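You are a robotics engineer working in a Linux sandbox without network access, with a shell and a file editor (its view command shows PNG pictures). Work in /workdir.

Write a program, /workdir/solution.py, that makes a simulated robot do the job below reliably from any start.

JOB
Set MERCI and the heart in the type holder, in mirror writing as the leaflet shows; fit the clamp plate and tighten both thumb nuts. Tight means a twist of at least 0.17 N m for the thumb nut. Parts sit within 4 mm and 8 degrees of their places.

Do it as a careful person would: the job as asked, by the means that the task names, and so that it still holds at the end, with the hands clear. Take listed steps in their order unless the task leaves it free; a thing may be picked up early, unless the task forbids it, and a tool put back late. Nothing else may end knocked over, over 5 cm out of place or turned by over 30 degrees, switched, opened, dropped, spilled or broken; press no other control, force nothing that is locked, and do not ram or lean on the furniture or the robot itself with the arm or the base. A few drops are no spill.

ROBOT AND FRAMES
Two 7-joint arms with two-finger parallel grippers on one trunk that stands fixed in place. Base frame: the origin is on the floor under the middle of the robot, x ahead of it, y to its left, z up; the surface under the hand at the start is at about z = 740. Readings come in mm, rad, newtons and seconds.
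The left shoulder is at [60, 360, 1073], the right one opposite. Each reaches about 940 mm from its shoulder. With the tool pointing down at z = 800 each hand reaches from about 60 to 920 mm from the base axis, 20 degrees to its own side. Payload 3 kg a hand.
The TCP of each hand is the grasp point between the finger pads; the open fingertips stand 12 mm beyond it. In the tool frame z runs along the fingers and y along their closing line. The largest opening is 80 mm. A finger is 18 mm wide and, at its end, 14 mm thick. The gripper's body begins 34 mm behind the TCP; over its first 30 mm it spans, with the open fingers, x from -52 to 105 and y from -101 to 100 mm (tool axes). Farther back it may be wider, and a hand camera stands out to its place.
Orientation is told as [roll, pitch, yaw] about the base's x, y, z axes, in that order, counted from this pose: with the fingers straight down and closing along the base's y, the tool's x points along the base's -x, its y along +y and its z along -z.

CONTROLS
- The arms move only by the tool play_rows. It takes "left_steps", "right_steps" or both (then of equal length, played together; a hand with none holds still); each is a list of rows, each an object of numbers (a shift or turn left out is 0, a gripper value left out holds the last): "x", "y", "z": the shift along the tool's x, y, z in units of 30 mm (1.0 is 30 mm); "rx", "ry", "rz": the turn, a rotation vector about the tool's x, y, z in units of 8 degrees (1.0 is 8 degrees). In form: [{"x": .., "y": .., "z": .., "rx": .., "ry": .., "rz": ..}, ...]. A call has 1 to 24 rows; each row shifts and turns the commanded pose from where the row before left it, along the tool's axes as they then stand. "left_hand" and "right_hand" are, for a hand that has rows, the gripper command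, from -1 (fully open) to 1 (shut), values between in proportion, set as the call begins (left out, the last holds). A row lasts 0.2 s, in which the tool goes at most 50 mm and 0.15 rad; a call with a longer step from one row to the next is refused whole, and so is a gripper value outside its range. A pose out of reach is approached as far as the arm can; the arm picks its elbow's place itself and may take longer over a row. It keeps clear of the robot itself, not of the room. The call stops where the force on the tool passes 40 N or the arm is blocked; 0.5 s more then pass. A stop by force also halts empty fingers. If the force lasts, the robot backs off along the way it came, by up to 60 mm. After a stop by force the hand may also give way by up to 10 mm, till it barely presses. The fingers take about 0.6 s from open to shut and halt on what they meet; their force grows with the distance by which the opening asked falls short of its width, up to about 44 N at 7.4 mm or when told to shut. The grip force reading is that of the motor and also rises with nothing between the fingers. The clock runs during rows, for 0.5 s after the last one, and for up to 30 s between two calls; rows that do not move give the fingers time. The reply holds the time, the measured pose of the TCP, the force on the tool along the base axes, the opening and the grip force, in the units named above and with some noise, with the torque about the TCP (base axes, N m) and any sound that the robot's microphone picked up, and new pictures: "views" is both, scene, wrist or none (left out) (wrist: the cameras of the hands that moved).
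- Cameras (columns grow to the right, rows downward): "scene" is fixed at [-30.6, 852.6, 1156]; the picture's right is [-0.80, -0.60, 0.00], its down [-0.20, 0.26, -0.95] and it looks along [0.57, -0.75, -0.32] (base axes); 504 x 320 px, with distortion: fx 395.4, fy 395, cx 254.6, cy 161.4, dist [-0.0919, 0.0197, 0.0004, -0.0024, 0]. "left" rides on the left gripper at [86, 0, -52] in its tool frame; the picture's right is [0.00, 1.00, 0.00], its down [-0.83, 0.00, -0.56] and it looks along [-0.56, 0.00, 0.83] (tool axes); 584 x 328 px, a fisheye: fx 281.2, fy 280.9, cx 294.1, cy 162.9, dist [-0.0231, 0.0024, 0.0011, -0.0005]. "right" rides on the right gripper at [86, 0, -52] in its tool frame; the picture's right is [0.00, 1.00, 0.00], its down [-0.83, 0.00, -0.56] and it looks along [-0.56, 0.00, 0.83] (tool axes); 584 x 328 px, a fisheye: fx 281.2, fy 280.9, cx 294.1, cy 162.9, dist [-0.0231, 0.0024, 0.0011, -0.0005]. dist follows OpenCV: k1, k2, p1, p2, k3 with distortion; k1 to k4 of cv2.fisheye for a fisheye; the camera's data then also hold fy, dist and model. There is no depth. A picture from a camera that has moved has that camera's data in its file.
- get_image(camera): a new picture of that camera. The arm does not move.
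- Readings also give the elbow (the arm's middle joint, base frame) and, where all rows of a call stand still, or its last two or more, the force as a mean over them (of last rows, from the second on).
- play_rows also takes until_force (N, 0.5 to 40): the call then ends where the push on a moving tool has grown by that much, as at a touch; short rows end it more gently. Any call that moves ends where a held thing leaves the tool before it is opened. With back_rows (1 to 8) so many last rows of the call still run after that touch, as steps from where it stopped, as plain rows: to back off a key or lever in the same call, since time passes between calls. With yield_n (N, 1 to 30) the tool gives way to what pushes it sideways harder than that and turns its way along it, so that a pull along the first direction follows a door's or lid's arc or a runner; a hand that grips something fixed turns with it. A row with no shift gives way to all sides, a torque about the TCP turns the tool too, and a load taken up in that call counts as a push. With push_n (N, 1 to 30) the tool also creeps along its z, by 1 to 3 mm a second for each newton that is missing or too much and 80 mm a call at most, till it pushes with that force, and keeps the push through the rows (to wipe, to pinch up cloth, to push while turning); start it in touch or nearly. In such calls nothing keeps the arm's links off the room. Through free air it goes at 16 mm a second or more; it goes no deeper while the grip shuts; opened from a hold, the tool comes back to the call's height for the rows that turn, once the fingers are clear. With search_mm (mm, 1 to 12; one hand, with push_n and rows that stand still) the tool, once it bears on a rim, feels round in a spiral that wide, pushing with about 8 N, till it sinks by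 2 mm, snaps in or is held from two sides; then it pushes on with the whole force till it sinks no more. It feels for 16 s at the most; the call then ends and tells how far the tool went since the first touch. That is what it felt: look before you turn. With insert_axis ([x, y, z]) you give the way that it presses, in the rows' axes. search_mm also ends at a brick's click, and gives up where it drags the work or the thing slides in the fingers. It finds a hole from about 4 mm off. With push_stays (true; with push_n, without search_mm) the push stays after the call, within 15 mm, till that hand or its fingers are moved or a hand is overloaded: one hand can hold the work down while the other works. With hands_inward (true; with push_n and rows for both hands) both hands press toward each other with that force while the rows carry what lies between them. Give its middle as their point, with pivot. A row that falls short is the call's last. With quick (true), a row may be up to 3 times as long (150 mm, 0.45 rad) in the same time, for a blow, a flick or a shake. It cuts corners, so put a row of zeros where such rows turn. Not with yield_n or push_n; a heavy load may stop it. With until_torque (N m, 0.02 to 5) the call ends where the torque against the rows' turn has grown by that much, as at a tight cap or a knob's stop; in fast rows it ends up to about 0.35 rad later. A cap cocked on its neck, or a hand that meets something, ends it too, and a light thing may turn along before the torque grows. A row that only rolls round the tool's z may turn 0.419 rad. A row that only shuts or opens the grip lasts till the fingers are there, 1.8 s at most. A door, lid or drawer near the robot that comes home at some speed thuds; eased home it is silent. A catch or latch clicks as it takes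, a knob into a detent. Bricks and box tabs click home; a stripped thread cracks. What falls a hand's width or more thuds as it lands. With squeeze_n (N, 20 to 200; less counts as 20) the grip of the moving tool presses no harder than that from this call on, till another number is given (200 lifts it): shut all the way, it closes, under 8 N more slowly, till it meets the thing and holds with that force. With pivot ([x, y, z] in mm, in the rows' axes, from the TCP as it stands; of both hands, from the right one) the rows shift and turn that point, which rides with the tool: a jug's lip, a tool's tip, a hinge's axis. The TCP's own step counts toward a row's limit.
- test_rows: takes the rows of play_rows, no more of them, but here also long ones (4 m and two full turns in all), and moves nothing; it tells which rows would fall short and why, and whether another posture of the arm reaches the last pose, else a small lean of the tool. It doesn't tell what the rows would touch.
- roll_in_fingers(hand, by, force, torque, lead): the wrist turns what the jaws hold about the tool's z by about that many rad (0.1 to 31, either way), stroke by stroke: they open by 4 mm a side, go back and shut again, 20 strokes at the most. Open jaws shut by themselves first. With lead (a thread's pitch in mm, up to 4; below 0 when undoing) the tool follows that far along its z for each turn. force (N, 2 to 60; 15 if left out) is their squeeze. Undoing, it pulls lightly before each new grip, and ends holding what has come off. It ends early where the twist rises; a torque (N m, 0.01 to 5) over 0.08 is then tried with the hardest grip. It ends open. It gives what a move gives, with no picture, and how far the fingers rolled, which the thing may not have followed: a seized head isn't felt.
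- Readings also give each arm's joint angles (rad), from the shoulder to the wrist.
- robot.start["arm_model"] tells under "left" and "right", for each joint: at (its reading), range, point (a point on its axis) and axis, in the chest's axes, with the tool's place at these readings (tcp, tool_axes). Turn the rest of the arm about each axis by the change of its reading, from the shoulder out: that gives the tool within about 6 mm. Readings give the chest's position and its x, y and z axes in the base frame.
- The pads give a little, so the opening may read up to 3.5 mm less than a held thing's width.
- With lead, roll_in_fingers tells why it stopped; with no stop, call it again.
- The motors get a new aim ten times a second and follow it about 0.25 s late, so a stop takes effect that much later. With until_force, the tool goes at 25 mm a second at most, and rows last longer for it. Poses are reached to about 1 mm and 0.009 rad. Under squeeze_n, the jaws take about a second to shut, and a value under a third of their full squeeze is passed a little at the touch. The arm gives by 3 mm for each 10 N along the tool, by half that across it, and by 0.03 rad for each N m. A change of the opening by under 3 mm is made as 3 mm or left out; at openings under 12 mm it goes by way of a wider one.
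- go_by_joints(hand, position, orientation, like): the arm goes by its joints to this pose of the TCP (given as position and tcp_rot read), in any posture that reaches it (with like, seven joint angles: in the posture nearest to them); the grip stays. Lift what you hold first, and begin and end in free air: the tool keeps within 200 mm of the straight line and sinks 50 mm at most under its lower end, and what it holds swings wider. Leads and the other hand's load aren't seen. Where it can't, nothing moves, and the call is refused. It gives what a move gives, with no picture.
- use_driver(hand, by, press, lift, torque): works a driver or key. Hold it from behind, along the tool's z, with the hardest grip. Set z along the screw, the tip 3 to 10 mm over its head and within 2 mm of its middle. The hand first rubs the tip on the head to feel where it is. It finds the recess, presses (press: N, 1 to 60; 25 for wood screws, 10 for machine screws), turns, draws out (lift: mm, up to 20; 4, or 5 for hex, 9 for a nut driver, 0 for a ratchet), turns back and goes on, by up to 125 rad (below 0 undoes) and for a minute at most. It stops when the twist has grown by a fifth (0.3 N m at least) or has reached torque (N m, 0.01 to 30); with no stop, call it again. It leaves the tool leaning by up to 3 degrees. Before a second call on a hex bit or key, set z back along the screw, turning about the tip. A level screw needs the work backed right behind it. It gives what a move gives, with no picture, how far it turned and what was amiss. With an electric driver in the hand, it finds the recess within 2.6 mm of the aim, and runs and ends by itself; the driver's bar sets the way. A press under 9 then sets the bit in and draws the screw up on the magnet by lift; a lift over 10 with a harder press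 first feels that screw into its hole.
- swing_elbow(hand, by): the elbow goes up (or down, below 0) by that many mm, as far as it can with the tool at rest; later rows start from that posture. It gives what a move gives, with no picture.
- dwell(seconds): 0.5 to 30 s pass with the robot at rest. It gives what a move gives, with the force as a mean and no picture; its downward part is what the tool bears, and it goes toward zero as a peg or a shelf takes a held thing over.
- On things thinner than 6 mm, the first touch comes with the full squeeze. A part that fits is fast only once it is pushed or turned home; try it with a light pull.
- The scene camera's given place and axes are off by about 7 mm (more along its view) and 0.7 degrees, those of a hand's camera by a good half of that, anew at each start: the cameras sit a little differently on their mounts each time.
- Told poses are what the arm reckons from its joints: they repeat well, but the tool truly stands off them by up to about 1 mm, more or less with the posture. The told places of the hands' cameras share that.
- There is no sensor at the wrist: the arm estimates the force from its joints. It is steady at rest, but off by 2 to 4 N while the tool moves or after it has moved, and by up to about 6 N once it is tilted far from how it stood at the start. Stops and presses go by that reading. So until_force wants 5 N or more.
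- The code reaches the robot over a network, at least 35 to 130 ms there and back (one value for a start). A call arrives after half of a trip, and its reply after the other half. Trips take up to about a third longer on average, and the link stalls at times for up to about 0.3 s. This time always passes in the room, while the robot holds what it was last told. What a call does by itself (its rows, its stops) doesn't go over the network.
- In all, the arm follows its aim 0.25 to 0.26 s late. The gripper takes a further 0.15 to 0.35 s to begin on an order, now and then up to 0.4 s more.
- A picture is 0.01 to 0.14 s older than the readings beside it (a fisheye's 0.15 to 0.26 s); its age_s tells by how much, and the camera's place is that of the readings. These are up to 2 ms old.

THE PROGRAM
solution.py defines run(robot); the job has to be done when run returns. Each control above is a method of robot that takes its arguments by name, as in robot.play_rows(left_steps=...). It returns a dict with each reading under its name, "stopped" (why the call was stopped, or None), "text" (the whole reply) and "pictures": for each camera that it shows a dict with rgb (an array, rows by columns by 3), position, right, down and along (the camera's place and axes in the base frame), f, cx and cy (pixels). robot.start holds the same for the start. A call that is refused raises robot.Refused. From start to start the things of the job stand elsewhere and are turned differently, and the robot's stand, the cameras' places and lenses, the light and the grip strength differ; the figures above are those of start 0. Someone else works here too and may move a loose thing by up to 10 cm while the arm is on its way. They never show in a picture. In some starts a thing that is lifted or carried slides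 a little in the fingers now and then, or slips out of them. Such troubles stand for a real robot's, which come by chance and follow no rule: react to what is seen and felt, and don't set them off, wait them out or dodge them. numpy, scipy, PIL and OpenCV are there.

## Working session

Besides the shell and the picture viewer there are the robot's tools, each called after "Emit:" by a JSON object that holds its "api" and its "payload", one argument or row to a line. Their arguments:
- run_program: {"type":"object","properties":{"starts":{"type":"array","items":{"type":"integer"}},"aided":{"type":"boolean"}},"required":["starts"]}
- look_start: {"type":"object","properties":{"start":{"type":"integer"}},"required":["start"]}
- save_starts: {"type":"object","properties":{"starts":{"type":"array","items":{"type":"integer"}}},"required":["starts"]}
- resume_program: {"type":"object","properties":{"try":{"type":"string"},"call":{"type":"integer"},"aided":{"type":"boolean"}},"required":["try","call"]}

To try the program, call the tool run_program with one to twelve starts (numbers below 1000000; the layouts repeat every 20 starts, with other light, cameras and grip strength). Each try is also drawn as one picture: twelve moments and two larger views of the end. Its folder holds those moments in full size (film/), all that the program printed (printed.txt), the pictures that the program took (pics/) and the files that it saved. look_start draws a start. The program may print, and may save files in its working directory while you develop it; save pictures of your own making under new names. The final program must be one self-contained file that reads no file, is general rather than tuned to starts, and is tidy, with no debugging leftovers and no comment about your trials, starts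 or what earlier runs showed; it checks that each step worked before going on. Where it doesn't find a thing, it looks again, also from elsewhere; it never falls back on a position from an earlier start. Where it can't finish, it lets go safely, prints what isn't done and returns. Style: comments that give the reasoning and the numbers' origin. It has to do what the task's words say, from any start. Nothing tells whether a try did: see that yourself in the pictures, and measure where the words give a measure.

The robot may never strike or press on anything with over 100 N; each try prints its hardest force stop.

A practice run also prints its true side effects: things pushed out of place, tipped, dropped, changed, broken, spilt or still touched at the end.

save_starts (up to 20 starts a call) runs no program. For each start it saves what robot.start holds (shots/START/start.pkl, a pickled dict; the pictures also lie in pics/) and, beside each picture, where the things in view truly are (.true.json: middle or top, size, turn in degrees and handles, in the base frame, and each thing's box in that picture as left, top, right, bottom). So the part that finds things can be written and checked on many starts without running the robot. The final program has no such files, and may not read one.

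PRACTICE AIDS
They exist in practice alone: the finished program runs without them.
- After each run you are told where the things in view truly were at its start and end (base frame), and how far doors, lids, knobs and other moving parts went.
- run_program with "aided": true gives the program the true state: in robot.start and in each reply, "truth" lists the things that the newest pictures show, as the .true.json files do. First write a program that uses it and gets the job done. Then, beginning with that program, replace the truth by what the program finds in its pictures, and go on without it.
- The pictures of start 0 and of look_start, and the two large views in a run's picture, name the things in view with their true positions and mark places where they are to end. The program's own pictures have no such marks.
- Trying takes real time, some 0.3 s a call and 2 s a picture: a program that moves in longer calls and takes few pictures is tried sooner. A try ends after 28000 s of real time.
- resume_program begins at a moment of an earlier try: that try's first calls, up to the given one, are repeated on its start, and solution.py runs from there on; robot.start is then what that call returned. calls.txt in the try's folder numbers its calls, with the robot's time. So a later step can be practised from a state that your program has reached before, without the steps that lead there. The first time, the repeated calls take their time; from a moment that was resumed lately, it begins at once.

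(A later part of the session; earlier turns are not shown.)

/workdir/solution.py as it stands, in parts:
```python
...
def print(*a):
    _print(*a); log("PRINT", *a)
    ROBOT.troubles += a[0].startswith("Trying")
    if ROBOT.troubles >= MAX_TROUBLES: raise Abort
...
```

```bash
cd /workdir; sed -n 100,329p src/40_arm.py; sed -n 108,126p runs/058_start121/calls.txt;  sed -n 204,216p runs/058_start129/calls.txt; grep -n "stopped\|SOUND" runs/058_start121/log.txt | grep -v roll_in | head
```

```text
    @property
    def where(self):
        return waypoint(self.pose, self.aim[3])

    @property
    def gap(self):
        return float(self.reading("finger_gap"))

    @property
    def points(self):
        return hand_points(self.gap, self.load)

    def mirrored(self, way):
        """This arm's counterpart of a waypoint of the left arm."""
        return np.array(way, float) * (1, self.sign, 1, self.sign, 1, self.sign)

    # -- what the arm can reach

    def posture(self, way):
        """Elbow, wrist, wrist bend and last joint's angle with the elbow up, which the arm prefers."""
        pose = tool_frame(way)
        axis = pose[:3, 2]
        head = pose[:3, 3] - self.HAND * axis
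        back = (self.shoulder - head) * [1, 1, 0]
        for _ in range(4):
            back = unit(back - (back @ axis) * axis)
            wrist = head + self.CRANK * back
            span = np.linalg.norm(wrist - self.shoulder)
            out = (wrist - self.shoulder) / span
            over = unit(UP - out[2] * out)
            angle = np.arccos(np.clip((span ** 2 + self.FOREARM ** 2 - self.UPPER ** 2)
                                      / (2 * span * self.FOREARM), -1, 1))
            forearm = np.cos(angle + self.FOREARM_BEND) * out - np.sin(angle + self.FOREARM_BEND) * over
            # The small second term keeps the wrist's hinge defined where hand and forearm line up.
            hinge = np.cross(forearm, axis)
            plane = np.cross(over, out)
            hinge = unit(hinge * np.sign(hinge @ plane) + 0.1 * plane)
            back = np.cross(hinge, axis)
        elbow = wrist - self.FOREARM * (np.cos(angle) * out - np.sin(angle) * over)
        bend = np.degrees(np.arctan2(-forearm @ back, forearm @ axis))
        twist = -np.degrees(np.arctan2(np.cross(back, pose[:3, 0]) @ axis, back @ pose[:3, 0]))
        rough = way[3] - self.bearing(way)
        return elbow, wrist, bend, self.sign * (rough + wrap(twist - rough))

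    def bearing(self, way):
        return np.degrees(np.arctan2(way[1] - self.shoulder[1], way[0] - self.shoulder[0]))

    def strain(self, way):
        """0 for an easy pose, over 1 where the elbow would have to swing far out, infinite out of reach."""
        _, wrist, bend, twist = self.posture(way)
        span = np.linalg.norm(wrist - self.shoulder)
        spare = min(twist - self.twist_range[0], self.twist_range[1] - twist)
        # The elbow is straight at a span of 719 mm and folded to its stop at 213 mm.
        if not 140 < span < 705 or spare < -15 or bend < -30:
            return np.inf
        # Far across the body the shoulder joints come to their stops, and the wrist meets the other arm
        # from 230 mm off its shoulder on.
        across = np.linalg.norm(wrist - self.shoulder * (1, -1, 1))
        return np.maximum(0, [(span - 660) / 60, (290 - span) / 70, (20 - spare) / 20, (15 - bend) / 20,
                              (-55 - self.sign * self.bearing(way)) / 12, (260 - across) / 30]).sum()

    def ways_for(self, pose):
        """The waypoints, a whole turn apart, that give a tool pose; the easiest first."""
        way = waypoint(pose)
        ways = [turned(way, by) for by in (-360, 0, 360)]
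        ways = [(self.strain(w), i, w) for i, w in enumerate(ways) if abs(w[3] - self.bearing(w)) < 260]
        return [w for strain, _, w in sorted(ways) if strain < np.inf]

    def clearance(self, ways, obstacles, points, give_up=0.0):
        """Least distance of the hand's points, the wrist and the forearm from the obstacles."""
        least = np.inf
        for way in ways:
            pose = tool_frame(way)
            elbow, wrist, _, _ = self.posture(way)
            hand = apply(pose, points)
            # The links are about 50 mm in radius; 10 mm more allow for another place of the elbow.
            links = np.vstack([apply(pose, [(0, 0, -z) for z in (160, 207, 245)]), np.linspace(wrist, elbow, 6)])
            for box in obstacles:
                least = min(least, box.distance(links).min() - 60)
                if box.distance(way[:3]) < 200:
                    least = min(least, box.distance(hand).min())
            if least < give_up:
                break
        return least

    def reaches(self, path):
        """Ask the robot whether it can follow a path from here, clear of itself."""
        rows = rows_through(self.aim, along_path(self.aim, path, 400, 60))
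        if len(rows) > self.MAX_ROWS:
            return False
        try:
            return "fall short" not in self.robot.test_rows(**{f"{self.side}_steps": rows})["text"]
        except self.robot.Refused:
            return False

    def route(self, start, goal, obstacles, points, loaded):
        """Free paths to a goal, the shortest first: up, across and down, by way of one more point if need be.

        A load is carried low, so that it takes no harm and stays on the table should it fall.
        """
        if self.clearance([goal], obstacles, points) < 0:
            return
        options = []
        for extra in (0, 70) if loaded else (0, 70, 160, 290):
            a, b = lifted(start, points, extra), lifted(goal, points, extra)
            options.append([a, b])
            for dx, dy in itertools.product((0, -70, 70, -150, 150), (0, -120, 120)):
                via = (a + b) / 2 + [dx, dy, 0, 0, 0, 0]
                options.append([a, via, b])
                options.append([a, np.r_[via[:3], a[3:]], np.r_[via[:3], b[3:]], b])

        def length(path):
            ways = np.array([start] + path + [goal])
            return np.linalg.norm(np.diff(ways[:, :3], axis=0), axis=1).sum() + 30 * len(path)

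        allowed = max(1.0, self.strain(start), self.strain(goal)) + 0.8
        # The start itself may be a little too near to something that has been seen since.
        least = min(0, self.clearance([start], obstacles, points))
        for path in sorted(options, key=length):
            ways = along_path(path[0], path[1:], 30, 12)
            if max(map(self.strain, ways)) <= allowed and self.clearance(ways, obstacles, points, least) >= least:
                yield [w for w, before in zip(path, [start] + path) if np.abs(w - before).max() > 0.01] + [goal]

    def path_to(self, goal, obstacles, then=()):
        """A free path from here that the robot agrees to follow, along with some further waypoints."""
        paths = self.route(self.aim, goal, obstacles, self.points, bool(self.load))
        return next((path for path in itertools.islice(paths, 6) if self.reaches(path + list(then))), None)

    # -- motions

    def call(self, control, **arguments):
        try:
            self.reply = getattr(self.robot, control)(**arguments)
        except self.robot.Refused as refusal:
            raise Trouble(f"the robot refused a call ({refusal})")
        return self.reply["stopped"]

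    def play(self, rows, **options):
        return self.call("play_rows", **{f"{self.side}_steps": rows}, **options)

    def spread(self, opening, **options):
        """Move the fingers and wait for them."""
        if opening != self.opening:
            self.opening = opening
            self.play([{}], **{f"{self.side}_hand": 1 - opening / 40}, **options)

    def move(self, path, shift=40.0, look=False):
        """Follow waypoints through free air; with look, end at rest and return the camera's view."""
        ways = along_path(self.aim, path, shift, min(8.0, shift / 2))
        # A picture is up to 0.26 s old and the arm 0.25 s late: one more row lets both catch up.
        ways += ways[-1:] * look
        for first in range(0, len(ways), self.MAX_ROWS):
            part = ways[first:first + self.MAX_ROWS]
            views = "wrist" if look and first + self.MAX_ROWS >= len(ways) else "none"
            # After fast rows the arm may still lag by some mm; then it gets one more.
            for part in (part, part[-1:]):
                stopped = self.play(rows_through(self.aim, part), views=views)
                self.aim = part[-1]
                miss = self.where - self.aim
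                if stopped or np.linalg.norm(miss[:3]) < 3:
                    break
            if stopped or np.linalg.norm(miss[:3]) > 6 or np.abs(miss[3:]).max() > 3:
                log("miss", stopped, miss, self.aim, self.reading("joint angles") * 57.3)
                self.aim = self.where
                if stopped:
                    raise Trouble(f"the {self.side} arm was {stopped}")
                raise Stalled(f"the {self.side} arm did not get where it was sent")
        # The robot does not tell its commanded pose. Poses scatter evenly about it, so a running
        # mean of the misses keeps the two from drifting apart after stops.
        self.aim = self.aim + 0.25 * miss
        return View(self.eye, self.pose, self.gap, self.reply["pictures"][self.side]) if look else None

    def follow(self, path, look=False):
        view = self.move(path, 25.0 if self.load else 45.0, look)
        # An elbow that had to swing out stays there, in the way of the other arm, unless it is brought back.
        if self.strain(self.aim) < 0.3 and self.reading("elbow")[2] < self.posture(self.aim)[0][2] - 40:
            log("swing", self.side, self.aim, self.reading("elbow"), self.posture(self.aim)[0])
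            self.call("swing_elbow", hand=self.side, by=300)
        return view

    def go(self, goal, obstacles, look=False):
        """Go to a waypoint; if there is no way from here, or the arm stalls, by way of its waiting place."""
        with suppress(Stalled):
            if path := self.path_to(goal, obstacles):
                return self.follow(path, look)
        self.park(obstacles)
        if path := self.path_to(goal, obstacles):
            return self.follow(path, look)
        raise Trouble(f"the {self.side} arm has no free way")

    def park(self, obstacles):
        """Go to the side and into the usual posture, since the joints can wind toward their stops."""
        goal = self.mirrored(PARKED)
        # Where it can't get there, it rises as far as it can, and is then free to go by its joints.
        for path in (self.path_to(goal, obstacles), None):
            with suppress(Stalled):
                self.follow(path or [np.r_[self.aim[:2], goal[2], self.aim[3:]]])
                break
        if self.parked_joints is None:
            self.parked_joints = self.reading("joint angles")
        if np.abs(self.aim - goal).max() > 5 or np.abs(self.reading("joint angles") - self.parked_joints).max() > 0.5:
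            log("unwind", self.side, self.aim, self.reading("joint angles") * 10)
            self.call("go_by_joints", hand=self.side, position=goal[:3].tolist(),
                      orientation=np.radians(goal[:2:-1]).tolist(), like=self.parked_joints.tolist())
            self.aim = waypoint(self.pose)

    def press(self, goal, shift=2.0, force=6.0):
        """Creep toward a goal till something resists, and tell how far short of it the tool is.

        The force estimate wanders by up to 4 N; short rows keep the overshoot of a stop to a few N.
        """
        ways = between(self.aim, goal, shift, 3.0)
        for first in range(0, len(ways), self.MAX_ROWS):
            part = ways[first:first + self.MAX_ROWS]
            if self.play(rows_through(self.aim, part), until_force=force):
                self.aim = self.where
                break
            self.aim = part[-1]
        return float(np.linalg.norm(self.where[:3] - goal[:3]))

    def rise(self, extra=0.0, look=False):
        """Go straight up, clear of the things on the table."""
        return self.move([lifted(self.aim, self.points, extra)], 15.0, look)

    def viewpoint(self, target, distance, yaw, pitch):
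        """The tool pose at which the camera looks straight at a target from a distance."""
        pose = tool_frame([0, 0, 0, yaw, pitch, 0])
        pose[:3, 3] = target - apply(pose @ self.eye.mount, (0, 0, distance))
        return pose
108 198.3 s play_rows
109 199.4 s play_rows
110 200.8 s play_rows
111 201.3 s test_rows
112 206.7 s play_rows
113 207.4 s play_rows
114 208.7 s play_rows
115 208.9 s test_rows
116 213.9 s play_rows
117 214.7 s play_rows
118 215.5 s play_rows
119 216.3 s play_rows
120 219.5 s play_rows
121 220.2 s play_rows
122 221.6 s play_rows
123 221.8 s test_rows
124 226.6 s play_rows
125 228.4 s play_rows
126 228.5 s test_rows
204 370.4 s play_rows
205 371.0 s test_rows
206 375.6 s play_rows
207 375.9 s test_rows
208 379.9 s play_rows
209 380.7 s play_rows
210 381.6 s play_rows
211 382.4 s play_rows
212 385.2 s play_rows
213 386.0 s play_rows
214 387.2 s play_rows
215 387.3 s test_rows
216 391.1 s play_rows
108: 288   501    stopped: play_rows stopped in row 3 (right hand): it sank and bears again, or is held from two sides; the commanded pose is now the measured one
109: 288   501 search stopped in row 3 (right hand): it sank and bears again, or is held from two sides; the commanded pose is now the measured one ['chest position: [-0.0, -0.0, 1073.1]']
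```

```bash
cd /workdir; cat > src/ex12.py <<'EOF'
def log(*a): pass
def keep(*a): pass
def run(robot):
    np.set_printoptions(suppress=True, precision=2, linewidth=200)
    def show(r):
        print({k: r[k] for k in r if k.endswith(("position", "tcp_rot", "ft_force", "elbow", "angles")) and not k.startswith("chest")}, r.get("stopped"))
    show(robot.start)
    print(robot.start.get("text"))
    for _ in range(3):
        r = robot.play_rows(left_steps=[{}] * 3, right_steps=[{}] * 3); show(r)
EOF
cat src/[0-9]*.py src/ex12.py > solution.py
```

```text
(no output)
```

Emit:
{"api": "resume_program", "payload": {
  "try": "058_start129",
  "call": 211
}}

```text
start 129: the program ran to its end; ended at 386 s after 3 calls; force stops 0; side effects: none; picture: runs/059_start129/film.png
truly, at the start (base frame, mm): type holder middle [485.0, 63.0, 757.0], turned -176.0 degrees; heart stamp middle [614.0, 191.0, 754.0], turned -3.0 degrees; letter i stamp middle [375.0, 267.0, 754.0], turned 3.0 degrees; letter c stamp middle [532.0, 284.0, 760.0], turned -146.0 degrees; letter r stamp middle [379.0, 396.0, 754.0], turned -149.0 degrees; letter e stamp middle [455.0, 415.0, 760.0], turned -77.0 degrees; letter m stamp middle [597.0, 413.0, 754.0], turned -75.0 degrees; clamp plate middle [525.0, -137.0, 756.0], turned -93.0 degrees; thumb nut middle [405.0, -282.0, 746.0], turned -103.0 degrees; thumb nut middle [623.0, -168.0, 746.0], turned -172.0 degrees; clamp rest middle [495.0, -136.0, 747.0], turned -93.0 degrees; leaflet middle [773.0, 147.0, 873.0], turned -94.0 degrees; letter a stamp middle [467.0, 366.0, 760.0], turned -88.0 degrees; letter l stamp middle [530.0, 316.0, 760.0], turned -88.0 degrees; type board middle [498.0, 341.0,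 743.0], turned -88.0 degrees; small flower middle [417.0, 643.0, 758.0], turned -56.0 degrees
truly, at the end (base frame, mm): type holder middle [484.0, 63.0, 757.0], turned -176.0 degrees; heart stamp middle [614.0, 191.0, 754.0], turned -3.0 degrees; letter i stamp middle [500.0, 115.0, 766.0], turned 4.0 degrees; letter c stamp middle [487.0, 114.0, 766.0], turned -176.0 degrees; letter r stamp middle [472.0, 113.0, 766.0], turned -176.0 degrees; letter e stamp middle [459.0, 112.0, 766.0], turned -176.0 degrees; letter m stamp middle [443.0, 111.0, 766.0], turned -176.0 degrees; clamp plate middle [525.0, -137.0, 756.0], turned -93.0 degrees; thumb nut middle [405.0, -282.0, 746.0], turned -103.0 degrees; thumb nut middle [623.0, -168.0, 746.0], turned -172.0 degrees; letter l stamp middle [530.0, 316.0, 760.0], turned -88.0 degrees; leaflet middle [773.0, 147.0, 873.0], turned -94.0 degrees; type board middle [498.0, 341.0, 743.0], turned -88.0 degrees; letter a stamp middle [467.0, 366.0, 760.0], turned -88.0 degrees; clamp rest middle [495.0, -136.0, 747.0], turned -93.0 degrees; keychain bar middle [515.0, -720.0, 814.0], turned -90.0 degrees
right_position': [340.2, -670.6, 1118.7], 'right_tcp_rot': [0.0, 0.002, -0.349], 'right_ft_force': [-0.6, -1.2, -1.3], 'right_joint angles': [-0.279, -0.489, -0.489, 2.381, -0.237, 1.211, -0.283], 'right_elbow': [-30.9, -374.0, 1385.9]} None
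t: 382.4
left_position: [610.4, 188.9, 800.5]
left_tcp_rot: [-0.004, 0.003, -0.089]
left_ft_force: [-5.2, 1.0, 0.6]
left_mean force: [-5.27, 0.95, 0.6]
left_moment: [-0.33, -0.61, -0.02]
left_finger_gap: 27.3
left_finger_force: 0.1
left_joint angles: [0.147, 0.536, 0.147, 2.105, -0.145, 0.513, 0.309]
left_elbow: [286.9, 314.2, 1303.2]
right_position: [340.2, -670.6, 1118.7]
right_tcp_rot: [0.0, 0.002, -0.349]
right_ft_force: [-0.6, -1.2, -1.3]
right_mean force: [-0.67, -1.23, -1.37]
right_moment: [0.18, -0.03, 0.01]
right_finger_gap: 27.3
right_finger_force: 0.2
right_joint angles: [-0.279, -0.489, -0.489, 2.381, -0.237, 1.211, -0.283]
right_elbow: [-30.9, -374.0, 1385.9]
left joints allow a turn about the tool's z of: [4.538, -2.443]
chest position: [-0.2, 0.2, 1073.1]
chest axes: [[1.0, 0.0, 0.0], [0.0, 1.0, 0.0], [0.0, 0.0, 1.0]]
{'left_position': [610.4, 188.9, 800.6], 'left_tcp_rot': [-0.004, 0.003, -0.089], 'left_ft_force': [-5.3, 1.0, 0.6], 'left_joint angles': [0.147, 0.536, 0.147, 2.105, -0.145, 0.513, 0.309], 'left_elbow': [286.9, 314.2, 1303.2], 'right_position': [340.2, -670.6, 1118.7], 'right_tcp_rot': [0.0, 0.002, -0.349], 'right_ft_force': [-0.6, -1.3, -1.4], 'right_joint angles': [-0.279, -0.489, -0.489, 2.381, -0.237, 1.211, -0.283], 'right_elbow': [-30.9, -374.0, 1385.9]} None
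{'left_position': [610.4, 188.9, 800.6], 'left_tcp_rot': [-0.004, 0.003, -0.089], 'left_ft_force': [-5.3, 0.9, 0.7], 'left_joint angles': [0.147, 0.536, 0.147, 2.105, -0.145, 0.513, 0.309], 'left_elbow': [286.9, 314.2, 1303.2], 'right_position': [340.2, -670.6, 1118.7], 'right_tcp_rot': [0.0, 0.002, -0.349], 'right_ft_force': [-0.5, -1.3, -1.3], 'right_joint angles': [-0.279, -0.489, -0.489, 2.381, -0.237, 1.211, -0.283], 'right_elbow': [-30.9, -374.0, 1385.9]} None
{'left_position': [610.4, 188.9, 800.6], 'left_tcp_rot': [-0.004, 0.003, -0.089], 'left_ft_force': [-5.2, 1.0, 0.5], 'left_joint angles': [0.147, 0.536, 0.147, 2.105, -0.145, 0.513, 0.309], 'left_elbow': [286.9, 314.2, 1303.2], 'right_position': [340.2, -670.6, 1118.7], 'right_tcp_rot': [0.0, 0.002, -0.349], 'right_ft_force': [-0.7, -1.3, -1.3], 'right_joint angles': [-0.279, -0.489, -0.489, 2.381, -0.237, 1.211, -0.283], 'right_elbow': [-30.9, -374.0, 1385.9]} None
```

Emit:
{"api": "resume_program", "payload": {
  "try": "058_start129",
  "call": 212
}}

```text
start 129: the program ran to its end; ended at 389 s after 3 calls; force stops 0; side effects: none; picture: runs/060_start129/film.png
truly, at the start (base frame, mm): type holder middle [485.0, 63.0, 757.0], turned -176.0 degrees; heart stamp middle [614.0, 191.0, 754.0], turned -3.0 degrees; letter i stamp middle [375.0, 267.0, 754.0], turned 3.0 degrees; letter c stamp middle [532.0, 284.0, 760.0], turned -146.0 degrees; letter r stamp middle [379.0, 396.0, 754.0], turned -149.0 degrees; letter e stamp middle [455.0, 415.0, 760.0], turned -77.0 degrees; letter m stamp middle [597.0, 413.0, 754.0], turned -75.0 degrees; clamp plate middle [525.0, -137.0, 756.0], turned -93.0 degrees; thumb nut middle [405.0, -282.0, 746.0], turned -103.0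 degrees; thumb nut middle [623.0, -168.0, 746.0], turned -172.0 degrees; clamp rest middle [495.0, -136.0, 747.0], turned -93.0 degrees; leaflet middle [773.0, 147.0, 873.0], turned -94.0 degrees; letter a stamp middle [467.0, 366.0, 760.0], turned -88.0 degrees; letter l stamp middle [530.0, 316.0, 760.0], turned -88.0 degrees; type board middle [498.0, 341.0, 743.0], turned -88.0 degrees; small flower middle [417.0, 643.0, 758.0], turned -56.0 degrees
truly, at the end (base frame, mm): type holder middle [484.0, 63.0, 757.0], turned -176.0 degrees; heart stamp middle [614.0, 191.0, 754.0], turned -3.0 degrees; letter i stamp middle [500.0, 115.0, 766.0], turned 4.0 degrees; letter c stamp middle [487.0, 114.0, 766.0], turned -176.0 degrees; letter r stamp middle [472.0, 113.0, 766.0], turned -176.0 degrees; letter e stamp middle [459.0, 112.0, 766.0], turned -176.0 degrees; letter m stamp middle [443.0, 111.0, 766.0], turned -176.0 degrees; clamp plate middle [525.0, -137.0, 756.0], turned -93.0 degrees; thumb nut middle [405.0, -282.0, 746.0], turned -103.0 degrees; thumb nut middle [623.0, -168.0, 746.0], turned -172.0 degrees; letter l stamp middle [530.0, 316.0, 760.0], turned -88.0 degrees; leaflet middle [773.0, 147.0, 873.0], turned -94.0 degrees; type board middle [498.0, 341.0, 743.0], turned -88.0 degrees; letter a stamp middle [467.0, 366.0, 760.0], turned -88.0 degrees; clamp rest middle [495.0, -136.0, 747.0], turned -93.0 degrees; keychain bar middle [515.0, -720.0, 814.0], turned -90.0 degrees
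.609, 0.131, 2.08, -0.159, 0.464, 0.319], 'left_elbow': [303.1, 309.9, 1285.1], 'right_position': [340.1, -670.4, 1118.6], 'right_tcp_rot': [0.0, 0.002, -0.349], 'right_ft_force': [-0.6, -1.0, -1.7], 'right_joint angles': [-0.279, -0.489, -0.489, 2.381, -0.237, 1.211, -0.283], 'right_elbow': [-31.0, -374.0, 1385.9]} None
t: 385.2
left_position: [611.6, 188.2, 770.5]
left_tcp_rot: [-0.004, 0.003, -0.089]
left_ft_force: [-1.9, 0.3, 1.7]
left_moment: [-0.2, -0.22, -0.02]
left_finger_gap: 27.3
left_finger_force: 0.1
left_joint angles: [0.159, 0.609, 0.131, 2.08, -0.159, 0.464, 0.319]
left_elbow: [303.1, 309.9, 1285.1]
right_position: [340.1, -670.4, 1118.6]
right_tcp_rot: [0.0, 0.002, -0.349]
right_ft_force: [-0.6, -1.0, -1.7]
right_moment: [0.17, -0.03, 0.01]
right_finger_gap: 27.3
right_finger_force: 0.1
right_joint angles: [-0.279, -0.489, -0.489, 2.381, -0.237, 1.211, -0.283]
right_elbow: [-31.0, -374.0, 1385.9]
left joints allow a turn about the tool's z of: [4.538, -2.443]
chest position: [-0.2, 0.2, 1073.1]
chest axes: [[1.0, 0.0, 0.0], [0.0, 1.0, 0.0], [0.0, 0.0, 1.0]]
{'left_position': [611.6, 188.3, 770.6], 'left_tcp_rot': [-0.004, 0.003, -0.089], 'left_ft_force': [-1.8, 0.3, 1.6], 'left_joint angles': [0.159, 0.609, 0.131, 2.08, -0.159, 0.463, 0.319], 'left_elbow': [303.1, 309.9, 1285.1], 'right_position': [340.1, -670.5, 1118.6], 'right_tcp_rot': [0.0, 0.002, -0.349], 'right_ft_force': [-0.7, -0.9, -1.7], 'right_joint angles': [-0.279, -0.489, -0.489, 2.381, -0.237, 1.211, -0.283], 'right_elbow': [-31.0, -374.0, 1385.9]} None
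{'left_position': [611.6, 188.3, 770.5], 'left_tcp_rot': [-0.004, 0.003, -0.089], 'left_ft_force': [-1.9, 0.3, 1.5], 'left_joint angles': [0.159, 0.609, 0.131, 2.08, -0.159, 0.463, 0.319], 'left_elbow': [303.1, 309.9, 1285.1], 'right_position': [340.2, -670.4, 1118.6], 'right_tcp_rot': [0.0, 0.002, -0.349], 'right_ft_force': [-0.6, -1.1, -1.5], 'right_joint angles': [-0.279, -0.489, -0.489, 2.381, -0.237, 1.211, -0.283], 'right_elbow': [-31.0, -374.0, 1385.9]} None
{'left_position': [611.6, 188.3, 770.5], 'left_tcp_rot': [-0.004, 0.003, -0.089], 'left_ft_force': [-1.9, 0.3, 1.5], 'left_joint angles': [0.159, 0.609, 0.131, 2.08, -0.159, 0.463, 0.319], 'left_elbow': [303.1, 309.9, 1285.1], 'right_position': [340.1, -670.5, 1118.6], 'right_tcp_rot': [0.0, 0.002, -0.349], 'right_ft_force': [-0.7, -1.0, -1.6], 'right_joint angles': [-0.279, -0.489, -0.489, 2.381, -0.237, 1.211, -0.283], 'right_elbow': [-31.0, -374.0, 1385.9]} None
```

Emit:
{"api": "resume_program", "payload": {
  "try": "058_start121",
  "call": 120
}}

```text
start 121: the program ran to its end; ended at 223 s after 3 calls; force stops 0; side effects: none; picture: runs/061_start121/film.png
truly, at the start (base frame, mm): type holder middle [544.0, -11.0, 757.0], turned 10.0 degrees; heart stamp middle [465.0, 426.0, 754.0], turned -38.0 degrees; letter i stamp middle [383.0, 284.0, 754.0], turned -177.0 degrees; letter c stamp middle [352.0, 106.0, 754.0], turned 37.0 degrees; letter r stamp middle [714.0, 151.0, 754.0], turned -150.0 degrees; letter e stamp middle [400.0, 152.0, 754.0], turned -31.0 degrees; letter m stamp middle [687.0, 282.0, 754.0], turned 74.0 degrees; clamp plate middle [595.0, -258.0, 756.0], turned -77.0 degrees; thumb nut middle [408.0, -134.0, 746.0], turned -173.0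 degrees; thumb nut middle [408.0, -244.0, 746.0], turned -163.0 degrees; leaflet middle [785.0, -104.0, 873.0], turned -82.0 degrees; clamp rest middle [566.0, -265.0, 747.0], turned -77.0 degrees; letter a stamp middle [474.0, 261.0, 760.0], turned -90.0 degrees; letter l stamp middle [536.0, 209.0, 760.0], turned -90.0 degrees; type board middle [505.0, 235.0, 743.0], turned -90.0 degrees; small flower middle [418.0, 543.0, 758.0], turned -56.0 degrees
truly, at the end (base frame, mm): type holder middle [545.0, -11.0, 757.0], turned 10.0 degrees; heart stamp middle [465.0, 426.0, 754.0], turned -38.0 degrees; letter i stamp middle [383.0, 284.0, 754.0], turned -177.0 degrees; letter c stamp middle [352.0, 106.0, 754.0], turned 37.0 degrees; letter r stamp middle [714.0, 151.0, 754.0], turned -150.0 degrees; letter e stamp middle [400.0, 152.0, 754.0], turned -31.0 degrees; letter m stamp middle [592.0, -54.0, 767.0], turned 10.0 degrees; clamp plate middle [595.0, -258.0, 756.0], turned -77.0 degrees; thumb nut middle [408.0, -134.0, 746.0], turned -173.0 degrees; thumb nut middle [408.0, -244.0, 746.0], turned -163.0 degrees; letter a stamp middle [474.0, 261.0, 760.0], turned -90.0 degrees; type board middle [505.0, 235.0, 743.0], turned -90.0 degrees; letter l stamp middle [536.0, 209.0, 760.0], turned -90.0 degrees; small flower middle [417.0, 675.0, 758.0], turned -90.0 degrees; small flower middle [417.0, 609.0, 758.0], turned -73.0 degrees; small flower middle [418.0, 543.0, 758.0], turned -56.0 degrees
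1.4, -0.4], 'left_joint angles': [-0.81, -0.428, -0.021, 2.381, -0.014, 1.19, -0.473], 'left_elbow': [20.0, 320.9, 1395.1], 'right_position': [397.7, 155.7, 767.1], 'right_tcp_rot': [0.007, 0.0, -0.56], 'right_ft_force': [1.6, 0.3, 0.9], 'right_joint angles': [0.763, 0.703, 0.223, 1.927, -0.281, 0.536, 1.735], 'right_elbow': [239.8, -163.0, 1262.1]} None
t: 219.5
left_position: [341.3, 670.0, 1120.7]
left_tcp_rot: [0.002, 0.005, 0.349]
left_ft_force: [-0.9, 1.4, -0.4]
left_moment: [-0.3, 0.02, 0.04]
left_finger_gap: 27.8
left_finger_force: 0.0
left_joint angles: [-0.81, -0.428, -0.021, 2.381, -0.014, 1.19, -0.473]
left_elbow: [20.0, 320.9, 1395.1]
right_position: [397.7, 155.7, 767.1]
right_tcp_rot: [0.007, 0.0, -0.56]
right_ft_force: [1.6, 0.3, 0.9]
right_moment: [-0.18, 0.25, 0.1]
right_finger_gap: 27.0
right_finger_force: 0.1
right_joint angles: [0.763, 0.703, 0.223, 1.927, -0.281, 0.536, 1.735]
right_elbow: [239.8, -163.0, 1262.1]
right joints allow a turn about the tool's z of: [1.047, -5.76]
chest position: [-0.0, -0.0, 1073.1]
chest axes: [[1.0, 0.0, 0.0], [0.0, 1.0, 0.0], [0.0, 0.0, 1.0]]
{'left_position': [341.3, 670.1, 1120.6], 'left_tcp_rot': [0.002, 0.005, 0.349], 'left_ft_force': [-0.9, 1.5, -0.4], 'left_joint angles': [-0.81, -0.428, -0.021, 2.381, -0.014, 1.19, -0.473], 'left_elbow': [20.0, 320.9, 1395.1], 'right_position': [397.7, 155.5, 767.1], 'right_tcp_rot': [0.005, 0.0, -0.56], 'right_ft_force': [1.7, 0.3, 0.9], 'right_joint angles': [0.761, 0.703, 0.223, 1.927, -0.281, 0.536, 1.735], 'right_elbow': [239.8, -163.0, 1262.1]} None
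{'left_position': [341.3, 670.1, 1120.6], 'left_tcp_rot': [0.002, 0.005, 0.349], 'left_ft_force': [-0.9, 1.4, -0.3], 'left_joint angles': [-0.81, -0.428, -0.021, 2.381, -0.014, 1.19, -0.473], 'left_elbow': [20.0, 320.9, 1395.1], 'right_position': [397.7, 155.5, 767.1], 'right_tcp_rot': [0.005, 0.0, -0.56], 'right_ft_force': [1.8, 0.3, 0.8], 'right_joint angles': [0.761, 0.703, 0.223, 1.927, -0.281, 0.536, 1.735], 'right_elbow': [239.8, -163.0, 1262.1]} None
{'left_position': [341.3, 670.1, 1120.6], 'left_tcp_rot': [0.002, 0.005, 0.349], 'left_ft_force': [-0.9, 1.5, -0.4], 'left_joint angles': [-0.81, -0.428, -0.021, 2.381, -0.014, 1.19, -0.473], 'left_elbow': [20.0, 320.9, 1395.1], 'right_position': [397.7, 155.5, 767.1], 'right_tcp_rot': [0.005, 0.0, -0.56], 'right_ft_force': [1.7, 0.3, 0.9], 'right_joint angles': [0.761, 0.703, 0.223, 1.927, -0.281, 0.536, 1.735], 'right_elbow': [239.8, -163.0, 1262.1]} None
```

```bash
cd /workdir; grep -h " bump " runs/0[3-5]*/log.txt | cut -c1-120 | tail -40; ls -d runs/0[3-5]*/log.txt | wc -l; sed -n 100,116p runs/058_start121/log.txt | cut -c1-200; sed -n 283,292p runs/058_start121/calls.txt
```

```text
 129   228 bump [2.7 -0.5 0.8 0.0 -0.2 0.1] [0.3 -1.6 0.3]
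  94   180 bump [-0.4 0.3 2.5 0.2 0.3 0.0] [0.4 0.1 -1.6]
 153   276 bump [-2.6 1.5 1.0 0.1 -0.0 0.2] [-0.3 -0.3 1.2]
 226   403 bump [3.2 0.7 -0.6 0.0 -0.2 0.1] [-0.5 -0.4 0.8]
  96   182 bump [-1.6 0.7 2.2 0.2 0.2 -0.0] [-1.3 1.5 -0.3]
 149   295 bump [-2.6 -0.1 -1.2 0.1 0.1 -0.2] [-0.3 -0.5 1.8]
 116   209 bump [3.3 -0.8 -1.2 -0.3 -0.1 -0.0] [-0.8 -1.0 -0.3]
 544   958 bump [0.5 -2.3 5.3 -0.2 -0.1 -0.2] [-2.3 1.0 2.4]
 574  1047 bump [-0.0 -2.2 4.7 -0.1 0.2 -0.1] [2.1 -1.5 3.8]
 112   236 bump [-2.8 0.3 -0.5 0.2 -0.0 0.4] [0.9 0.4 0.9]
 603  1107 bump [0.1 0.1 3.9 -0.0 -0.2 0.1] [-1.9 1.6 -0.3]
 664  1231 bump [1.5 0.4 3.0 -0.1 -0.5 0.2] [-1.4 0.6 1.3]
 728  1358 bump [0.3 -0.5 3.9 -0.5 0.1 -0.4] [0.8 0.4 2.3]
 788  1475 bump [1.4 0.2 2.2 0.1 -0.1 -0.1] [-0.3 0.0 5.5]
 847  1592 bump [0.0 0.1 3.7 0.0 -0.0 -0.0] [-3.3 1.6 -2.2]
 563   902 bump [-1.6 0.8 3.9 0.0 0.1 0.0] [0.9 0.9 0.1]
 868  1583 bump [1.3 0.2 13.6 0.1 0.1 -0.2] [1.1 -0.6 -0.2]
 111   230 bump [-2.7 0.7 -1.2 0.0 -0.1 0.0] [0.7 -0.3 0.3]
 644  1061 bump [-0.0 -0.2 2.7 0.2 0.3 -0.5] [1.8 -1.4 3.7]
 123   224 bump [-2.1 -0.8 -1.3 0.1 0.1 -0.2] [-0.3 0.2 1.0]
 306   544 bump [0.0 -0.0 2.5 0.4 -0.1 0.1] [-1.2 0.2 1.0]
 442   754 bump [2.5 -0.2 -1.1 -0.1 0.0 -0.2] [1.0 0.2 0.5]
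 108   228 bump [1.8 0.1 1.7 -0.1 -0.3 0.1] [-0.4 0.0 2.6]
 121   220 bump [1.1 2.0 2.6 0.1 0.0 0.3] [1.7 0.3 0.9]
 213   386 bump [-1.0 -2.3 0.3 -0.2 0.2 -0.2] [-1.9 0.3 1.6]
98
 270   464 plan plate {'fine': True} right [594.1 -258.2 767.0 -77.0 0.0 -0.0] [555.2 -60.8 772.5 10.1 -0.0 0.0] [0.0 0.0 13.0]
 276   475 last look plate True 0.84 0.00 0.00 [0.4 0.7 -0.0 -0.0 0.0 -0.0]
 279   480 grip 39.60 40.00 [0.6 -0.7 0.1 -0.1 0.2 0.0]
 281   482 hold plate 0.80 [-0.3 -0.1 0.6 0.0 -0.2 0.0] 39.60
 283   486 hold plate 0.76 [-0.1 -0.0 -0.0 0.0 -0.0 0.0] 39.60
 283   486 holder 0.91 [-0.9 -1.7 -0.0 -0.0 -0.0 -0.7]
 286   490 press plate 6 21.50 3.13 [0.6 -0.2 20.6] [-0.2 -0.4 0.2]
 287   492 press plate 10 21.50 3.03 [0.8 -0.2 20.5] [-0.6 1.0 4.2]
 288   501    stopped: play_rows stopped in row 3 (right hand): it sank and bears again, or is held from two sides; the commanded pose is now the measured one
 288   501 search stopped in row 3 (right hand): it sank and bears again, or is held from two sides; the commanded pose is now the measured one ['chest position: [-0.0, -0.0, 1073.1]']
 289   504 press plate 6 21.50 -0.47 [-0.5 3.4 17.1] [-0.2 -0.3 -3.7]
 291   508 press plate 6 15.50 -0.77 [-0.2 0.9 -0.8] [0.3 1.7 2.6]
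 293   511 holder 0.70 [-1.0 0.8 -0.0 0.0 0.0 -0.2]
 293   511 in place plate 0.86 0.00 [-0.9 -0.6 -0.0 -0.0 -0.0 -0.1]
 293   511 STEP put thumb nut 1 on its stud
 293   511 plan nut {'fine': True} right [406.1 -245.8 754.5 8.7 10.0 -0.0] [618.9 -50.6 785.5 9.2 10.0 0.0] [-2.0 0.0 14.5]
 296   515 last look nut True 0.91 0.99 0.91 [-0.5 0.7 0.0 0.0 0.0 0.0]
283 485.6 s play_rows
284 487.6 s play_rows
285 488.4 s play_rows
286 490.4 s play_rows
287 491.6 s play_rows
288 500.9 s play_rows
289 504.1 s play_rows
290 504.9 s play_rows
291 508.1 s play_rows
292 509.2 s play_rows
```

```bash
cd /workdir; cat > src/ex12.py <<'EOF'
def log(*a): pass
def keep(*a): pass
def run(robot):
    print(robot.start.get("stopped"), robot.start["right_position"], robot.start["right_ft_force"])
    r = robot.play_rows(right_steps=[{}] * 3, push_n=9, search_mm=3)
    print([l for l in r["text"].split("\n") if not l.startswith(("left", "chest"))])
EOF
cat src/[0-9]*.py src/ex12.py > solution.py; grep -c "search" runs/0[45]*/log.txt | grep -v ":0" | tr '\n' ' '
```

```text
runs/042_start74/log.txt:1 runs/043_start72/log.txt:1 runs/045_start82/log.txt:1 runs/045_start85/log.txt:2 runs/046_start91/log.txt:1 runs/049_start106/log.txt:2 runs/050_start114/log.txt:1 runs/050_start147/log.txt:1 runs/058_start121/log.txt:1 
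```

Emit:
{"api": "resume_program", "payload": {
  "try": "058_start121",
  "call": 287
}}

```text
start 121: the program ran to its end; ended at 501 s after 1 calls; force stops 0; side effects: wj chase is still touched; wj clamp is still touched; picture: runs/062_start121/film.png
truly, at the start (base frame, mm): type holder middle [544.0, -11.0, 757.0], turned 10.0 degrees; heart stamp middle [465.0, 426.0, 754.0], turned -38.0 degrees; letter i stamp middle [383.0, 284.0, 754.0], turned -177.0 degrees; letter c stamp middle [352.0, 106.0, 754.0], turned 37.0 degrees; letter r stamp middle [714.0, 151.0, 754.0], turned -150.0 degrees; letter e stamp middle [400.0, 152.0, 754.0], turned -31.0 degrees; letter m stamp middle [687.0, 282.0, 754.0], turned 74.0 degrees; clamp plate middle [595.0, -258.0, 756.0], turned -77.0 degrees; thumb nut middle [408.0, -134.0, 746.0], turned -173.0 degrees; thumb nut middle [408.0, -244.0, 746.0], turned -163.0 degrees; leaflet middle [785.0, -104.0, 873.0], turned -82.0 degrees; clamp rest middle [566.0, -265.0, 747.0], turned -77.0 degrees; letter a stamp middle [474.0, 261.0, 760.0], turned -90.0 degrees; letter l stamp middle [536.0, 209.0, 760.0], turned -90.0 degrees; type board middle [505.0, 235.0, 743.0], turned -90.0 degrees; small flower middle [418.0, 543.0, 758.0], turned -56.0 degrees
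truly, at the end (base frame, mm): type holder middle [546.0, -9.0, 757.0], turned 9.0 degrees; heart stamp middle [518.0, -64.0, 766.0], turned 9.0 degrees; letter i stamp middle [534.0, -62.0, 766.0], turned -171.0 degrees; letter c stamp middle [547.0, -60.0, 766.0], turned 9.0 degrees; letter r stamp middle [562.0, -58.0, 766.0], turned 9.0 degrees; letter e stamp middle [576.0, -55.0, 766.0], turned 10.0 degrees; letter m stamp middle [591.0, -53.0, 766.0], turned 10.0 degrees; clamp plate middle [554.0, -59.0, 763.0], turned 9.0 degrees; thumb nut middle [408.0, -134.0, 746.0], turned -173.0 degrees; thumb nut middle [408.0, -244.0, 746.0], turned -163.0 degrees; clamp rest middle [566.0, -265.0, 747.0], turned -77.0 degrees; leaflet middle [785.0, -104.0, 873.0], turned -82.0 degrees; letter l stamp middle [536.0, 209.0, 760.0], turned -90.0 degrees; type board middle [505.0, 235.0, 743.0], turned -90.0 degrees; letter a stamp middle [474.0, 261.0, 760.0], turned -90.0 degrees; small flower middle [417.0, 675.0, 758.0], turned -90.0 degrees
None [556.0, -62.2, 793.6] [-0.6, 1.0, 4.2]
['t: 500.9', 'right_position: [554.6, -58.9, 772.3]', 'right_tcp_rot: [-0.016, 0.038, 0.159]', 'right_ft_force: [-0.4, -1.1, 0.2]', 'right_mean force: [-0.51, -0.01, 4.95]', 'right_moment: [0.04, 0.11, 0.08]', 'right_finger_gap: 39.6', 'right_finger_force: 20.9', 'right_joint angles: [0.358, 0.621, 0.178, 2.046, -0.206, 0.534, 0.527]', 'right_elbow: [289.1, -259.0, 1283.1]', "right joints allow a turn about the tool's z of: [2.269, -4.712]", 'the right tool went since the first touch: [-1.3, 3.5, -21.6]', 'stopped in row 3 (right hand): it sank and bears again, or is held from two sides; the commanded pose is now the measured one']
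```

```bash
cd /workdir; cat > src/ex12.py <<'EOF'
def log(*a): pass
def keep(*a): pass
def run(robot):
    print(robot.start.get("stopped"), robot.start["right_position"], robot.start["right_ft_force"], robot.start["right_tcp_rot"])
EOF
cat src/[0-9]*.py src/ex12.py > solution.py; grep -E " press " runs/058_start121/log.txt | cut -c1-120
```

```text
 104   192 press M 6 29.00 -0.01 [0.4 0.1 9.5] [1.3 1.5 -2.4]
 106   195 press M 6 7.50 -0.21 [0.2 -0.3 -0.2] [-0.2 2.1 1.1]
 171   295 press E 6 29.00 -0.42 [-0.1 -0.3 9.1] [1.3 0.0 0.2]
 173   298 press E 6 7.50 -0.22 [0.5 0.3 -0.2] [0.0 -0.7 3.6]
 212   370 press R 6 29.00 -0.63 [-0.6 -0.4 8.9] [0.3 3.2 -1.6]
 214   373 press R 6 7.50 0.07 [0.3 -0.4 0.1] [-0.1 1.1 1.8]
 230   397 press C 6 29.00 -0.06 [0.7 -0.0 9.4] [1.2 1.9 -0.6]
 232   400 press C 6 7.50 -0.26 [0.2 0.1 -0.3] [0.5 1.1 3.6]
 248   426 press I 6 29.00 0.67 [0.5 -0.2 10.2] [-0.1 2.4 0.1]
 250   429 press I 6 7.50 0.17 [0.7 -0.3 0.2] [0.3 3.7 2.1]
 266   458 press heart 6 29.00 -0.32 [-2.3 0.6 9.2] [0.7 2.3 -2.1]
 268   461 press heart 6 7.50 -0.32 [0.6 0.1 -0.3] [1.7 1.5 1.0]
 286   490 press plate 6 21.50 3.13 [0.6 -0.2 20.6] [-0.2 -0.4 0.2]
 287   492 press plate 10 21.50 3.03 [0.8 -0.2 20.5] [-0.6 1.0 4.2]
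 289   504 press plate 6 21.50 -0.47 [-0.5 3.4 17.1] [-0.2 -0.3 -3.7]
 291   508 press plate 6 15.50 -0.77 [-0.2 0.9 -0.8] [0.3 1.7 2.6]
 306   531 press nut 6 4.00 -0.32 [-0.2 -0.3 -0.3] [-0.3 1.4 0.4]
 323   560 press nut 6 4.00 2.94 [1.6 -0.3 2.9] [1.1 1.7 -1.9]
 324   561 press nut 10 4.00 -0.66 [1.1 -0.1 -0.7] [-0.5 5.7 1.4]
```

Emit:
{"api": "resume_program", "payload": {
  "try": "058_start121",
  "call": 291
}}

```text
start 121: the program ran to its end; ended at 508 s after 0 calls; force stops 0; side effects: wj clamp is still touched; picture: runs/063_start121/film.png
truly, at the start (base frame, mm): type holder middle [544.0, -11.0, 757.0], turned 10.0 degrees; heart stamp middle [465.0, 426.0, 754.0], turned -38.0 degrees; letter i stamp middle [383.0, 284.0, 754.0], turned -177.0 degrees; letter c stamp middle [352.0, 106.0, 754.0], turned 37.0 degrees; letter r stamp middle [714.0, 151.0, 754.0], turned -150.0 degrees; letter e stamp middle [400.0, 152.0, 754.0], turned -31.0 degrees; letter m stamp middle [687.0, 282.0, 754.0], turned 74.0 degrees; clamp plate middle [595.0, -258.0, 756.0], turned -77.0 degrees; thumb nut middle [408.0, -134.0, 746.0], turned -173.0 degrees; thumb nut middle [408.0, -244.0, 746.0], turned -163.0 degrees; leaflet middle [785.0, -104.0, 873.0], turned -82.0 degrees; clamp rest middle [566.0, -265.0, 747.0], turned -77.0 degrees; letter a stamp middle [474.0, 261.0, 760.0], turned -90.0 degrees; letter l stamp middle [536.0, 209.0, 760.0], turned -90.0 degrees; type board middle [505.0, 235.0, 743.0], turned -90.0 degrees; small flower middle [418.0, 543.0, 758.0], turned -56.0 degrees
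truly, at the end (base frame, mm): type holder middle [547.0, -10.0, 757.0], turned 9.0 degrees; heart stamp middle [518.0, -66.0, 766.0], turned 9.0 degrees; letter i stamp middle [534.0, -64.0, 766.0], turned -171.0 degrees; letter c stamp middle [548.0, -62.0, 766.0], turned 9.0 degrees; letter r stamp middle [562.0, -59.0, 766.0], turned 9.0 degrees; letter e stamp middle [576.0, -57.0, 766.0], turned 9.0 degrees; letter m stamp middle [591.0, -55.0, 766.0], turned 9.0 degrees; clamp plate middle [554.0, -61.0, 763.0], turned 9.0 degrees; thumb nut middle [408.0, -134.0, 746.0], turned -173.0 degrees; thumb nut middle [408.0, -244.0, 746.0], turned -163.0 degrees; clamp rest middle [566.0, -265.0, 747.0], turned -77.0 degrees; leaflet middle [785.0, -104.0, 873.0], turned -82.0 degrees; letter l stamp middle [536.0, 209.0, 760.0], turned -90.0 degrees; type board middle [505.0, 235.0, 743.0], turned -90.0 degrees; letter a stamp middle [474.0, 261.0, 760.0], turned -90.0 degrees; small flower middle [417.0, 675.0, 758.0], turned -90.0 degrees
None [554.8, -61.4, 772.0] [0.3, 1.7, 2.6] [0.0, 0.007, 0.159]
```

```bash
cd /workdir; grep -E " roll |PRINT|in place nut|holder" runs/058_start123/log.txt | awk '$1>=420 && $1<=632' | cut -c1-130; grep " grip " runs/058_start123/log.txt | head -2
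```

```text
 420   903 roll 0.22 False [0.2 -0.4 -0.3 -31.2 -0.0 -0.2] 
 423   915 roll 0.22 False [0.7 0.2 -0.4 -31.1 -0.1 0.2] 
 427   932 roll 0.22 True [-0.8 -0.3 0.1 24.6 -0.0 -0.1] NUT [4.0] holder [-95.0]
 431   950 roll 0.34 False [0.6 -0.1 0.2 -29.9 0.1 -0.1] NUT [-4.0] holder [-94.0]
 435   962 roll 0.34 False [0.4 -0.2 0.5 -30.7 -0.1 0.0] NUT [-6.0] holder [-94.0]
 439   980 roll 0.34 False [0.2 -1.1 -0.6 -30.4 -0.1 -0.1] NUT [-8.0] holder [-94.0]
 443   992 roll 0.34 False [0.6 -0.4 0.3 -30.9 -0.1 -0.1] NUT [-10.0] holder [-94.0]
 447  1003 roll 0.34 False [0.3 -0.3 0.2 -31.0 0.2 0.1] NUT [-12.0] holder [-94.0]
 451  1014 roll 0.34 False [0.6 -0.4 -0.3 -30.8 -0.0 0.1] NUT [-14.0] holder [-94.0]
 455  1025 roll 0.34 False [0.2 -0.3 0.0 -31.1 -0.1 -0.1] NUT [-15.0] holder [-94.0]
 459  1037 roll 0.34 False [0.3 -0.1 0.0 -31.2 -0.1 0.2] NUT [-16.0] holder [-94.0]
 462  1049 roll 0.22 False [0.4 -0.5 0.1 -30.7 -0.0 -0.1] 
 465  1060 roll 0.22 False [0.7 -0.2 -0.4 -31.1 0.1 -0.1] 
 468  1079 roll 0.22 False [0.3 -0.6 -0.5 -37.8 -0.0 0.3] 
 471  1098 roll 0.22 False [-0.6 -0.6 0.1 -0.7 -0.4 0.5] 
 474  1109 roll 0.22 False [0.1 -0.2 0.6 -30.7 -0.0 -0.2] 
 477  1121 roll 0.22 False [0.3 -0.3 -0.1 -31.0 -0.0 -0.2] 
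 480  1125 holder 0.85 [-0.4 0.2 -0.0 -0.0 0.0 0.1]
 480  1125 in place nut 1 0.90 0.00 [-0.3 -0.2 0.1 0.0 -0.0 0.0]
 482  1126 holder 0.83 [0.1 -0.4 -0.0 -0.0 0.0 -0.1]
 482  1126 in place nut 1 0.91 0.00 [-0.3 -0.1 0.1 0.0 -0.0 -0.0]
 487  1144 roll 0.22 True [-0.0 -0.1 -0.1 -0.6 0.3 0.0] NUT [-19.0] holder [-94.0]
 491  1156 roll 0.34 False [0.2 -0.5 0.1 -31.2 -0.1 -0.1] NUT [-20.0] holder [-94.0]
 495  1167 roll 0.34 False [0.6 -0.9 0.0 -30.6 0.1 0.0] NUT [-20.0] holder [-94.0]
 499  1179 roll 0.34 False [0.9 -0.3 0.0 -31.1 -0.0 0.1] NUT [-20.0] holder [-94.0]
 503  1190 roll 0.34 False [0.6 -0.7 -0.1 -31.0 0.1 -0.1] NUT [-21.0] holder [-94.0]
 507  1202 roll 0.34 False [-0.2 -0.4 -0.5 -31.3 -0.1 0.2] NUT [-21.0] holder [-95.0]
 511  1214 roll 0.34 False [0.5 -0.1 0.8 -30.8 -0.0 -0.1] NUT [-21.0] holder [-95.0]
 515  1224 roll 0.34 False [0.4 -0.2 -0.2 -30.9 -0.2 0.0] NUT [-22.0] holder [-95.0]
 519  1236 roll 0.34 False [0.6 -0.1 -0.1 -31.0 0.3 0.0] NUT [-22.0] holder [-95.0]
 522  1248 roll 0.22 False [0.1 -0.2 -0.3 -31.0 -0.2 0.0] 
 525  1260 roll 0.22 False [-0.0 -0.4 0.0 -30.9 -0.0 0.1] 
 528  1271 roll 0.22 False [0.1 -0.4 0.0 -31.0 0.3 -0.1] 
 531  1283 roll 0.22 False [0.3 -0.3 0.0 -30.9 -0.1 -0.1] 
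 534  1295 roll 0.22 False [0.3 -0.3 0.0 -30.9 -0.1 0.0] 
 537  1313 roll 0.22 False [0.2 -0.7 0.1 -0.8 -0.1 -0.1] 
 540  1316 holder 0.87 [-0.8 0.5 -0.0 -0.0 0.0 -0.6]
 540  1316 in place nut 1 0.92 0.00 [-0.2 0.2 0.3 -0.0 -0.0 0.0]
 540  1316 PRINT Trying to tighten thumb nut 1: a nut did not become tight.
 573  1359 find holder 0.85 1.09 [425.5 -135.5 740.0] -94.71
 573  1359 in place nut 1 1.00 0.00 [-0.5 -0.0 -1.1 0.0 -0.0 -0.0]
 573  1359 in place nut 2 0.83 0.00 [0.3 -0.4 5.6 0.0 -0.0 -0.0]
 576  1367 holder 0.84 [-0.5 0.2 -0.0 -0.0 0.0 0.3]
 576  1367 in place nut 1 0.95 0.00 [-0.3 -0.2 -0.4 -0.0 -0.0 0.0]
 581  1388 roll 0.22 True [-0.3 -0.1 0.5 -3.5 -0.2 -0.0] NUT [-24.0] holder [-94.0]
 585  1399 roll 0.34 False [-0.3 -0.1 -0.3 -30.6 -0.2 0.1] NUT [-24.0] holder [-94.0]
 589  1411 roll 0.34 False [-0.3 -0.1 -0.3 -31.4 0.0 -0.2] NUT [-24.0] holder [-94.0]
 593  1423 roll 0.34 False [-0.4 -0.2 -0.8 -30.6 -0.1 0.1] NUT [-24.0] holder [-94.0]
 597  1434 roll 0.34 False [0.3 0.3 0.1 -30.8 0.3 0.1] NUT [-25.0] holder [-94.0]
 601  1446 roll 0.34 False [-0.0 -0.0 -0.1 -31.0 -0.2 0.1] NUT [-25.0] holder [-94.0]
 605  1458 roll 0.34 False [0.3 0.3 -0.1 -30.9 0.2 -0.1] NUT [-25.0] holder [-94.0]
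 609  1470 roll 0.34 False [-0.2 -0.2 -0.3 -30.9 -0.1 0.1] NUT [-26.0] holder [-95.0]
 613  1482 roll 0.34 False [-0.0 -0.0 -0.8 -31.0 -0.1 -0.1] NUT [-26.0] holder [-94.0]
 616  1501 roll 0.22 False [-0.3 -0.1 0.2 -30.5 0.2 0.1] 
 619  1521 roll 0.22 False [-0.2 -0.0 -0.2 -30.6 0.0 0.1] 
 623  1536 roll 0.22 True [0.3 0.5 0.3 29.0 0.1 -0.0] NUT [-27.0] holder [-94.0]
 627  1550 roll 0.22 True [-0.0 0.1 0.3 28.6 0.1 -0.1] NUT [-27.0] holder [-95.0]
 630  1554 holder 0.82 [-0.1 0.2 -0.0 -0.0 0.0 0.1]
 630  1554 in place nut 1 0.86 0.00 [-0.2 -0.1 -0.6 -0.0 -0.0 -0.0]
 632  1556 holder 0.76 [-0.2 0.4 -0.0 -0.0 -0.0 -0.4]
 632  1556 in place nut 2 0.83 0.00 [-0.2 -0.3 4.6 -0.0 -0.0 -0.0]
  90   160 grip 17.50 18.00 [0.1 0.5 -0.1 0.2 -0.0 0.0]
 115   203 grip 17.50 18.00 [-1.2 -0.3 -1.9 0.0 -0.1 -0.3]
```

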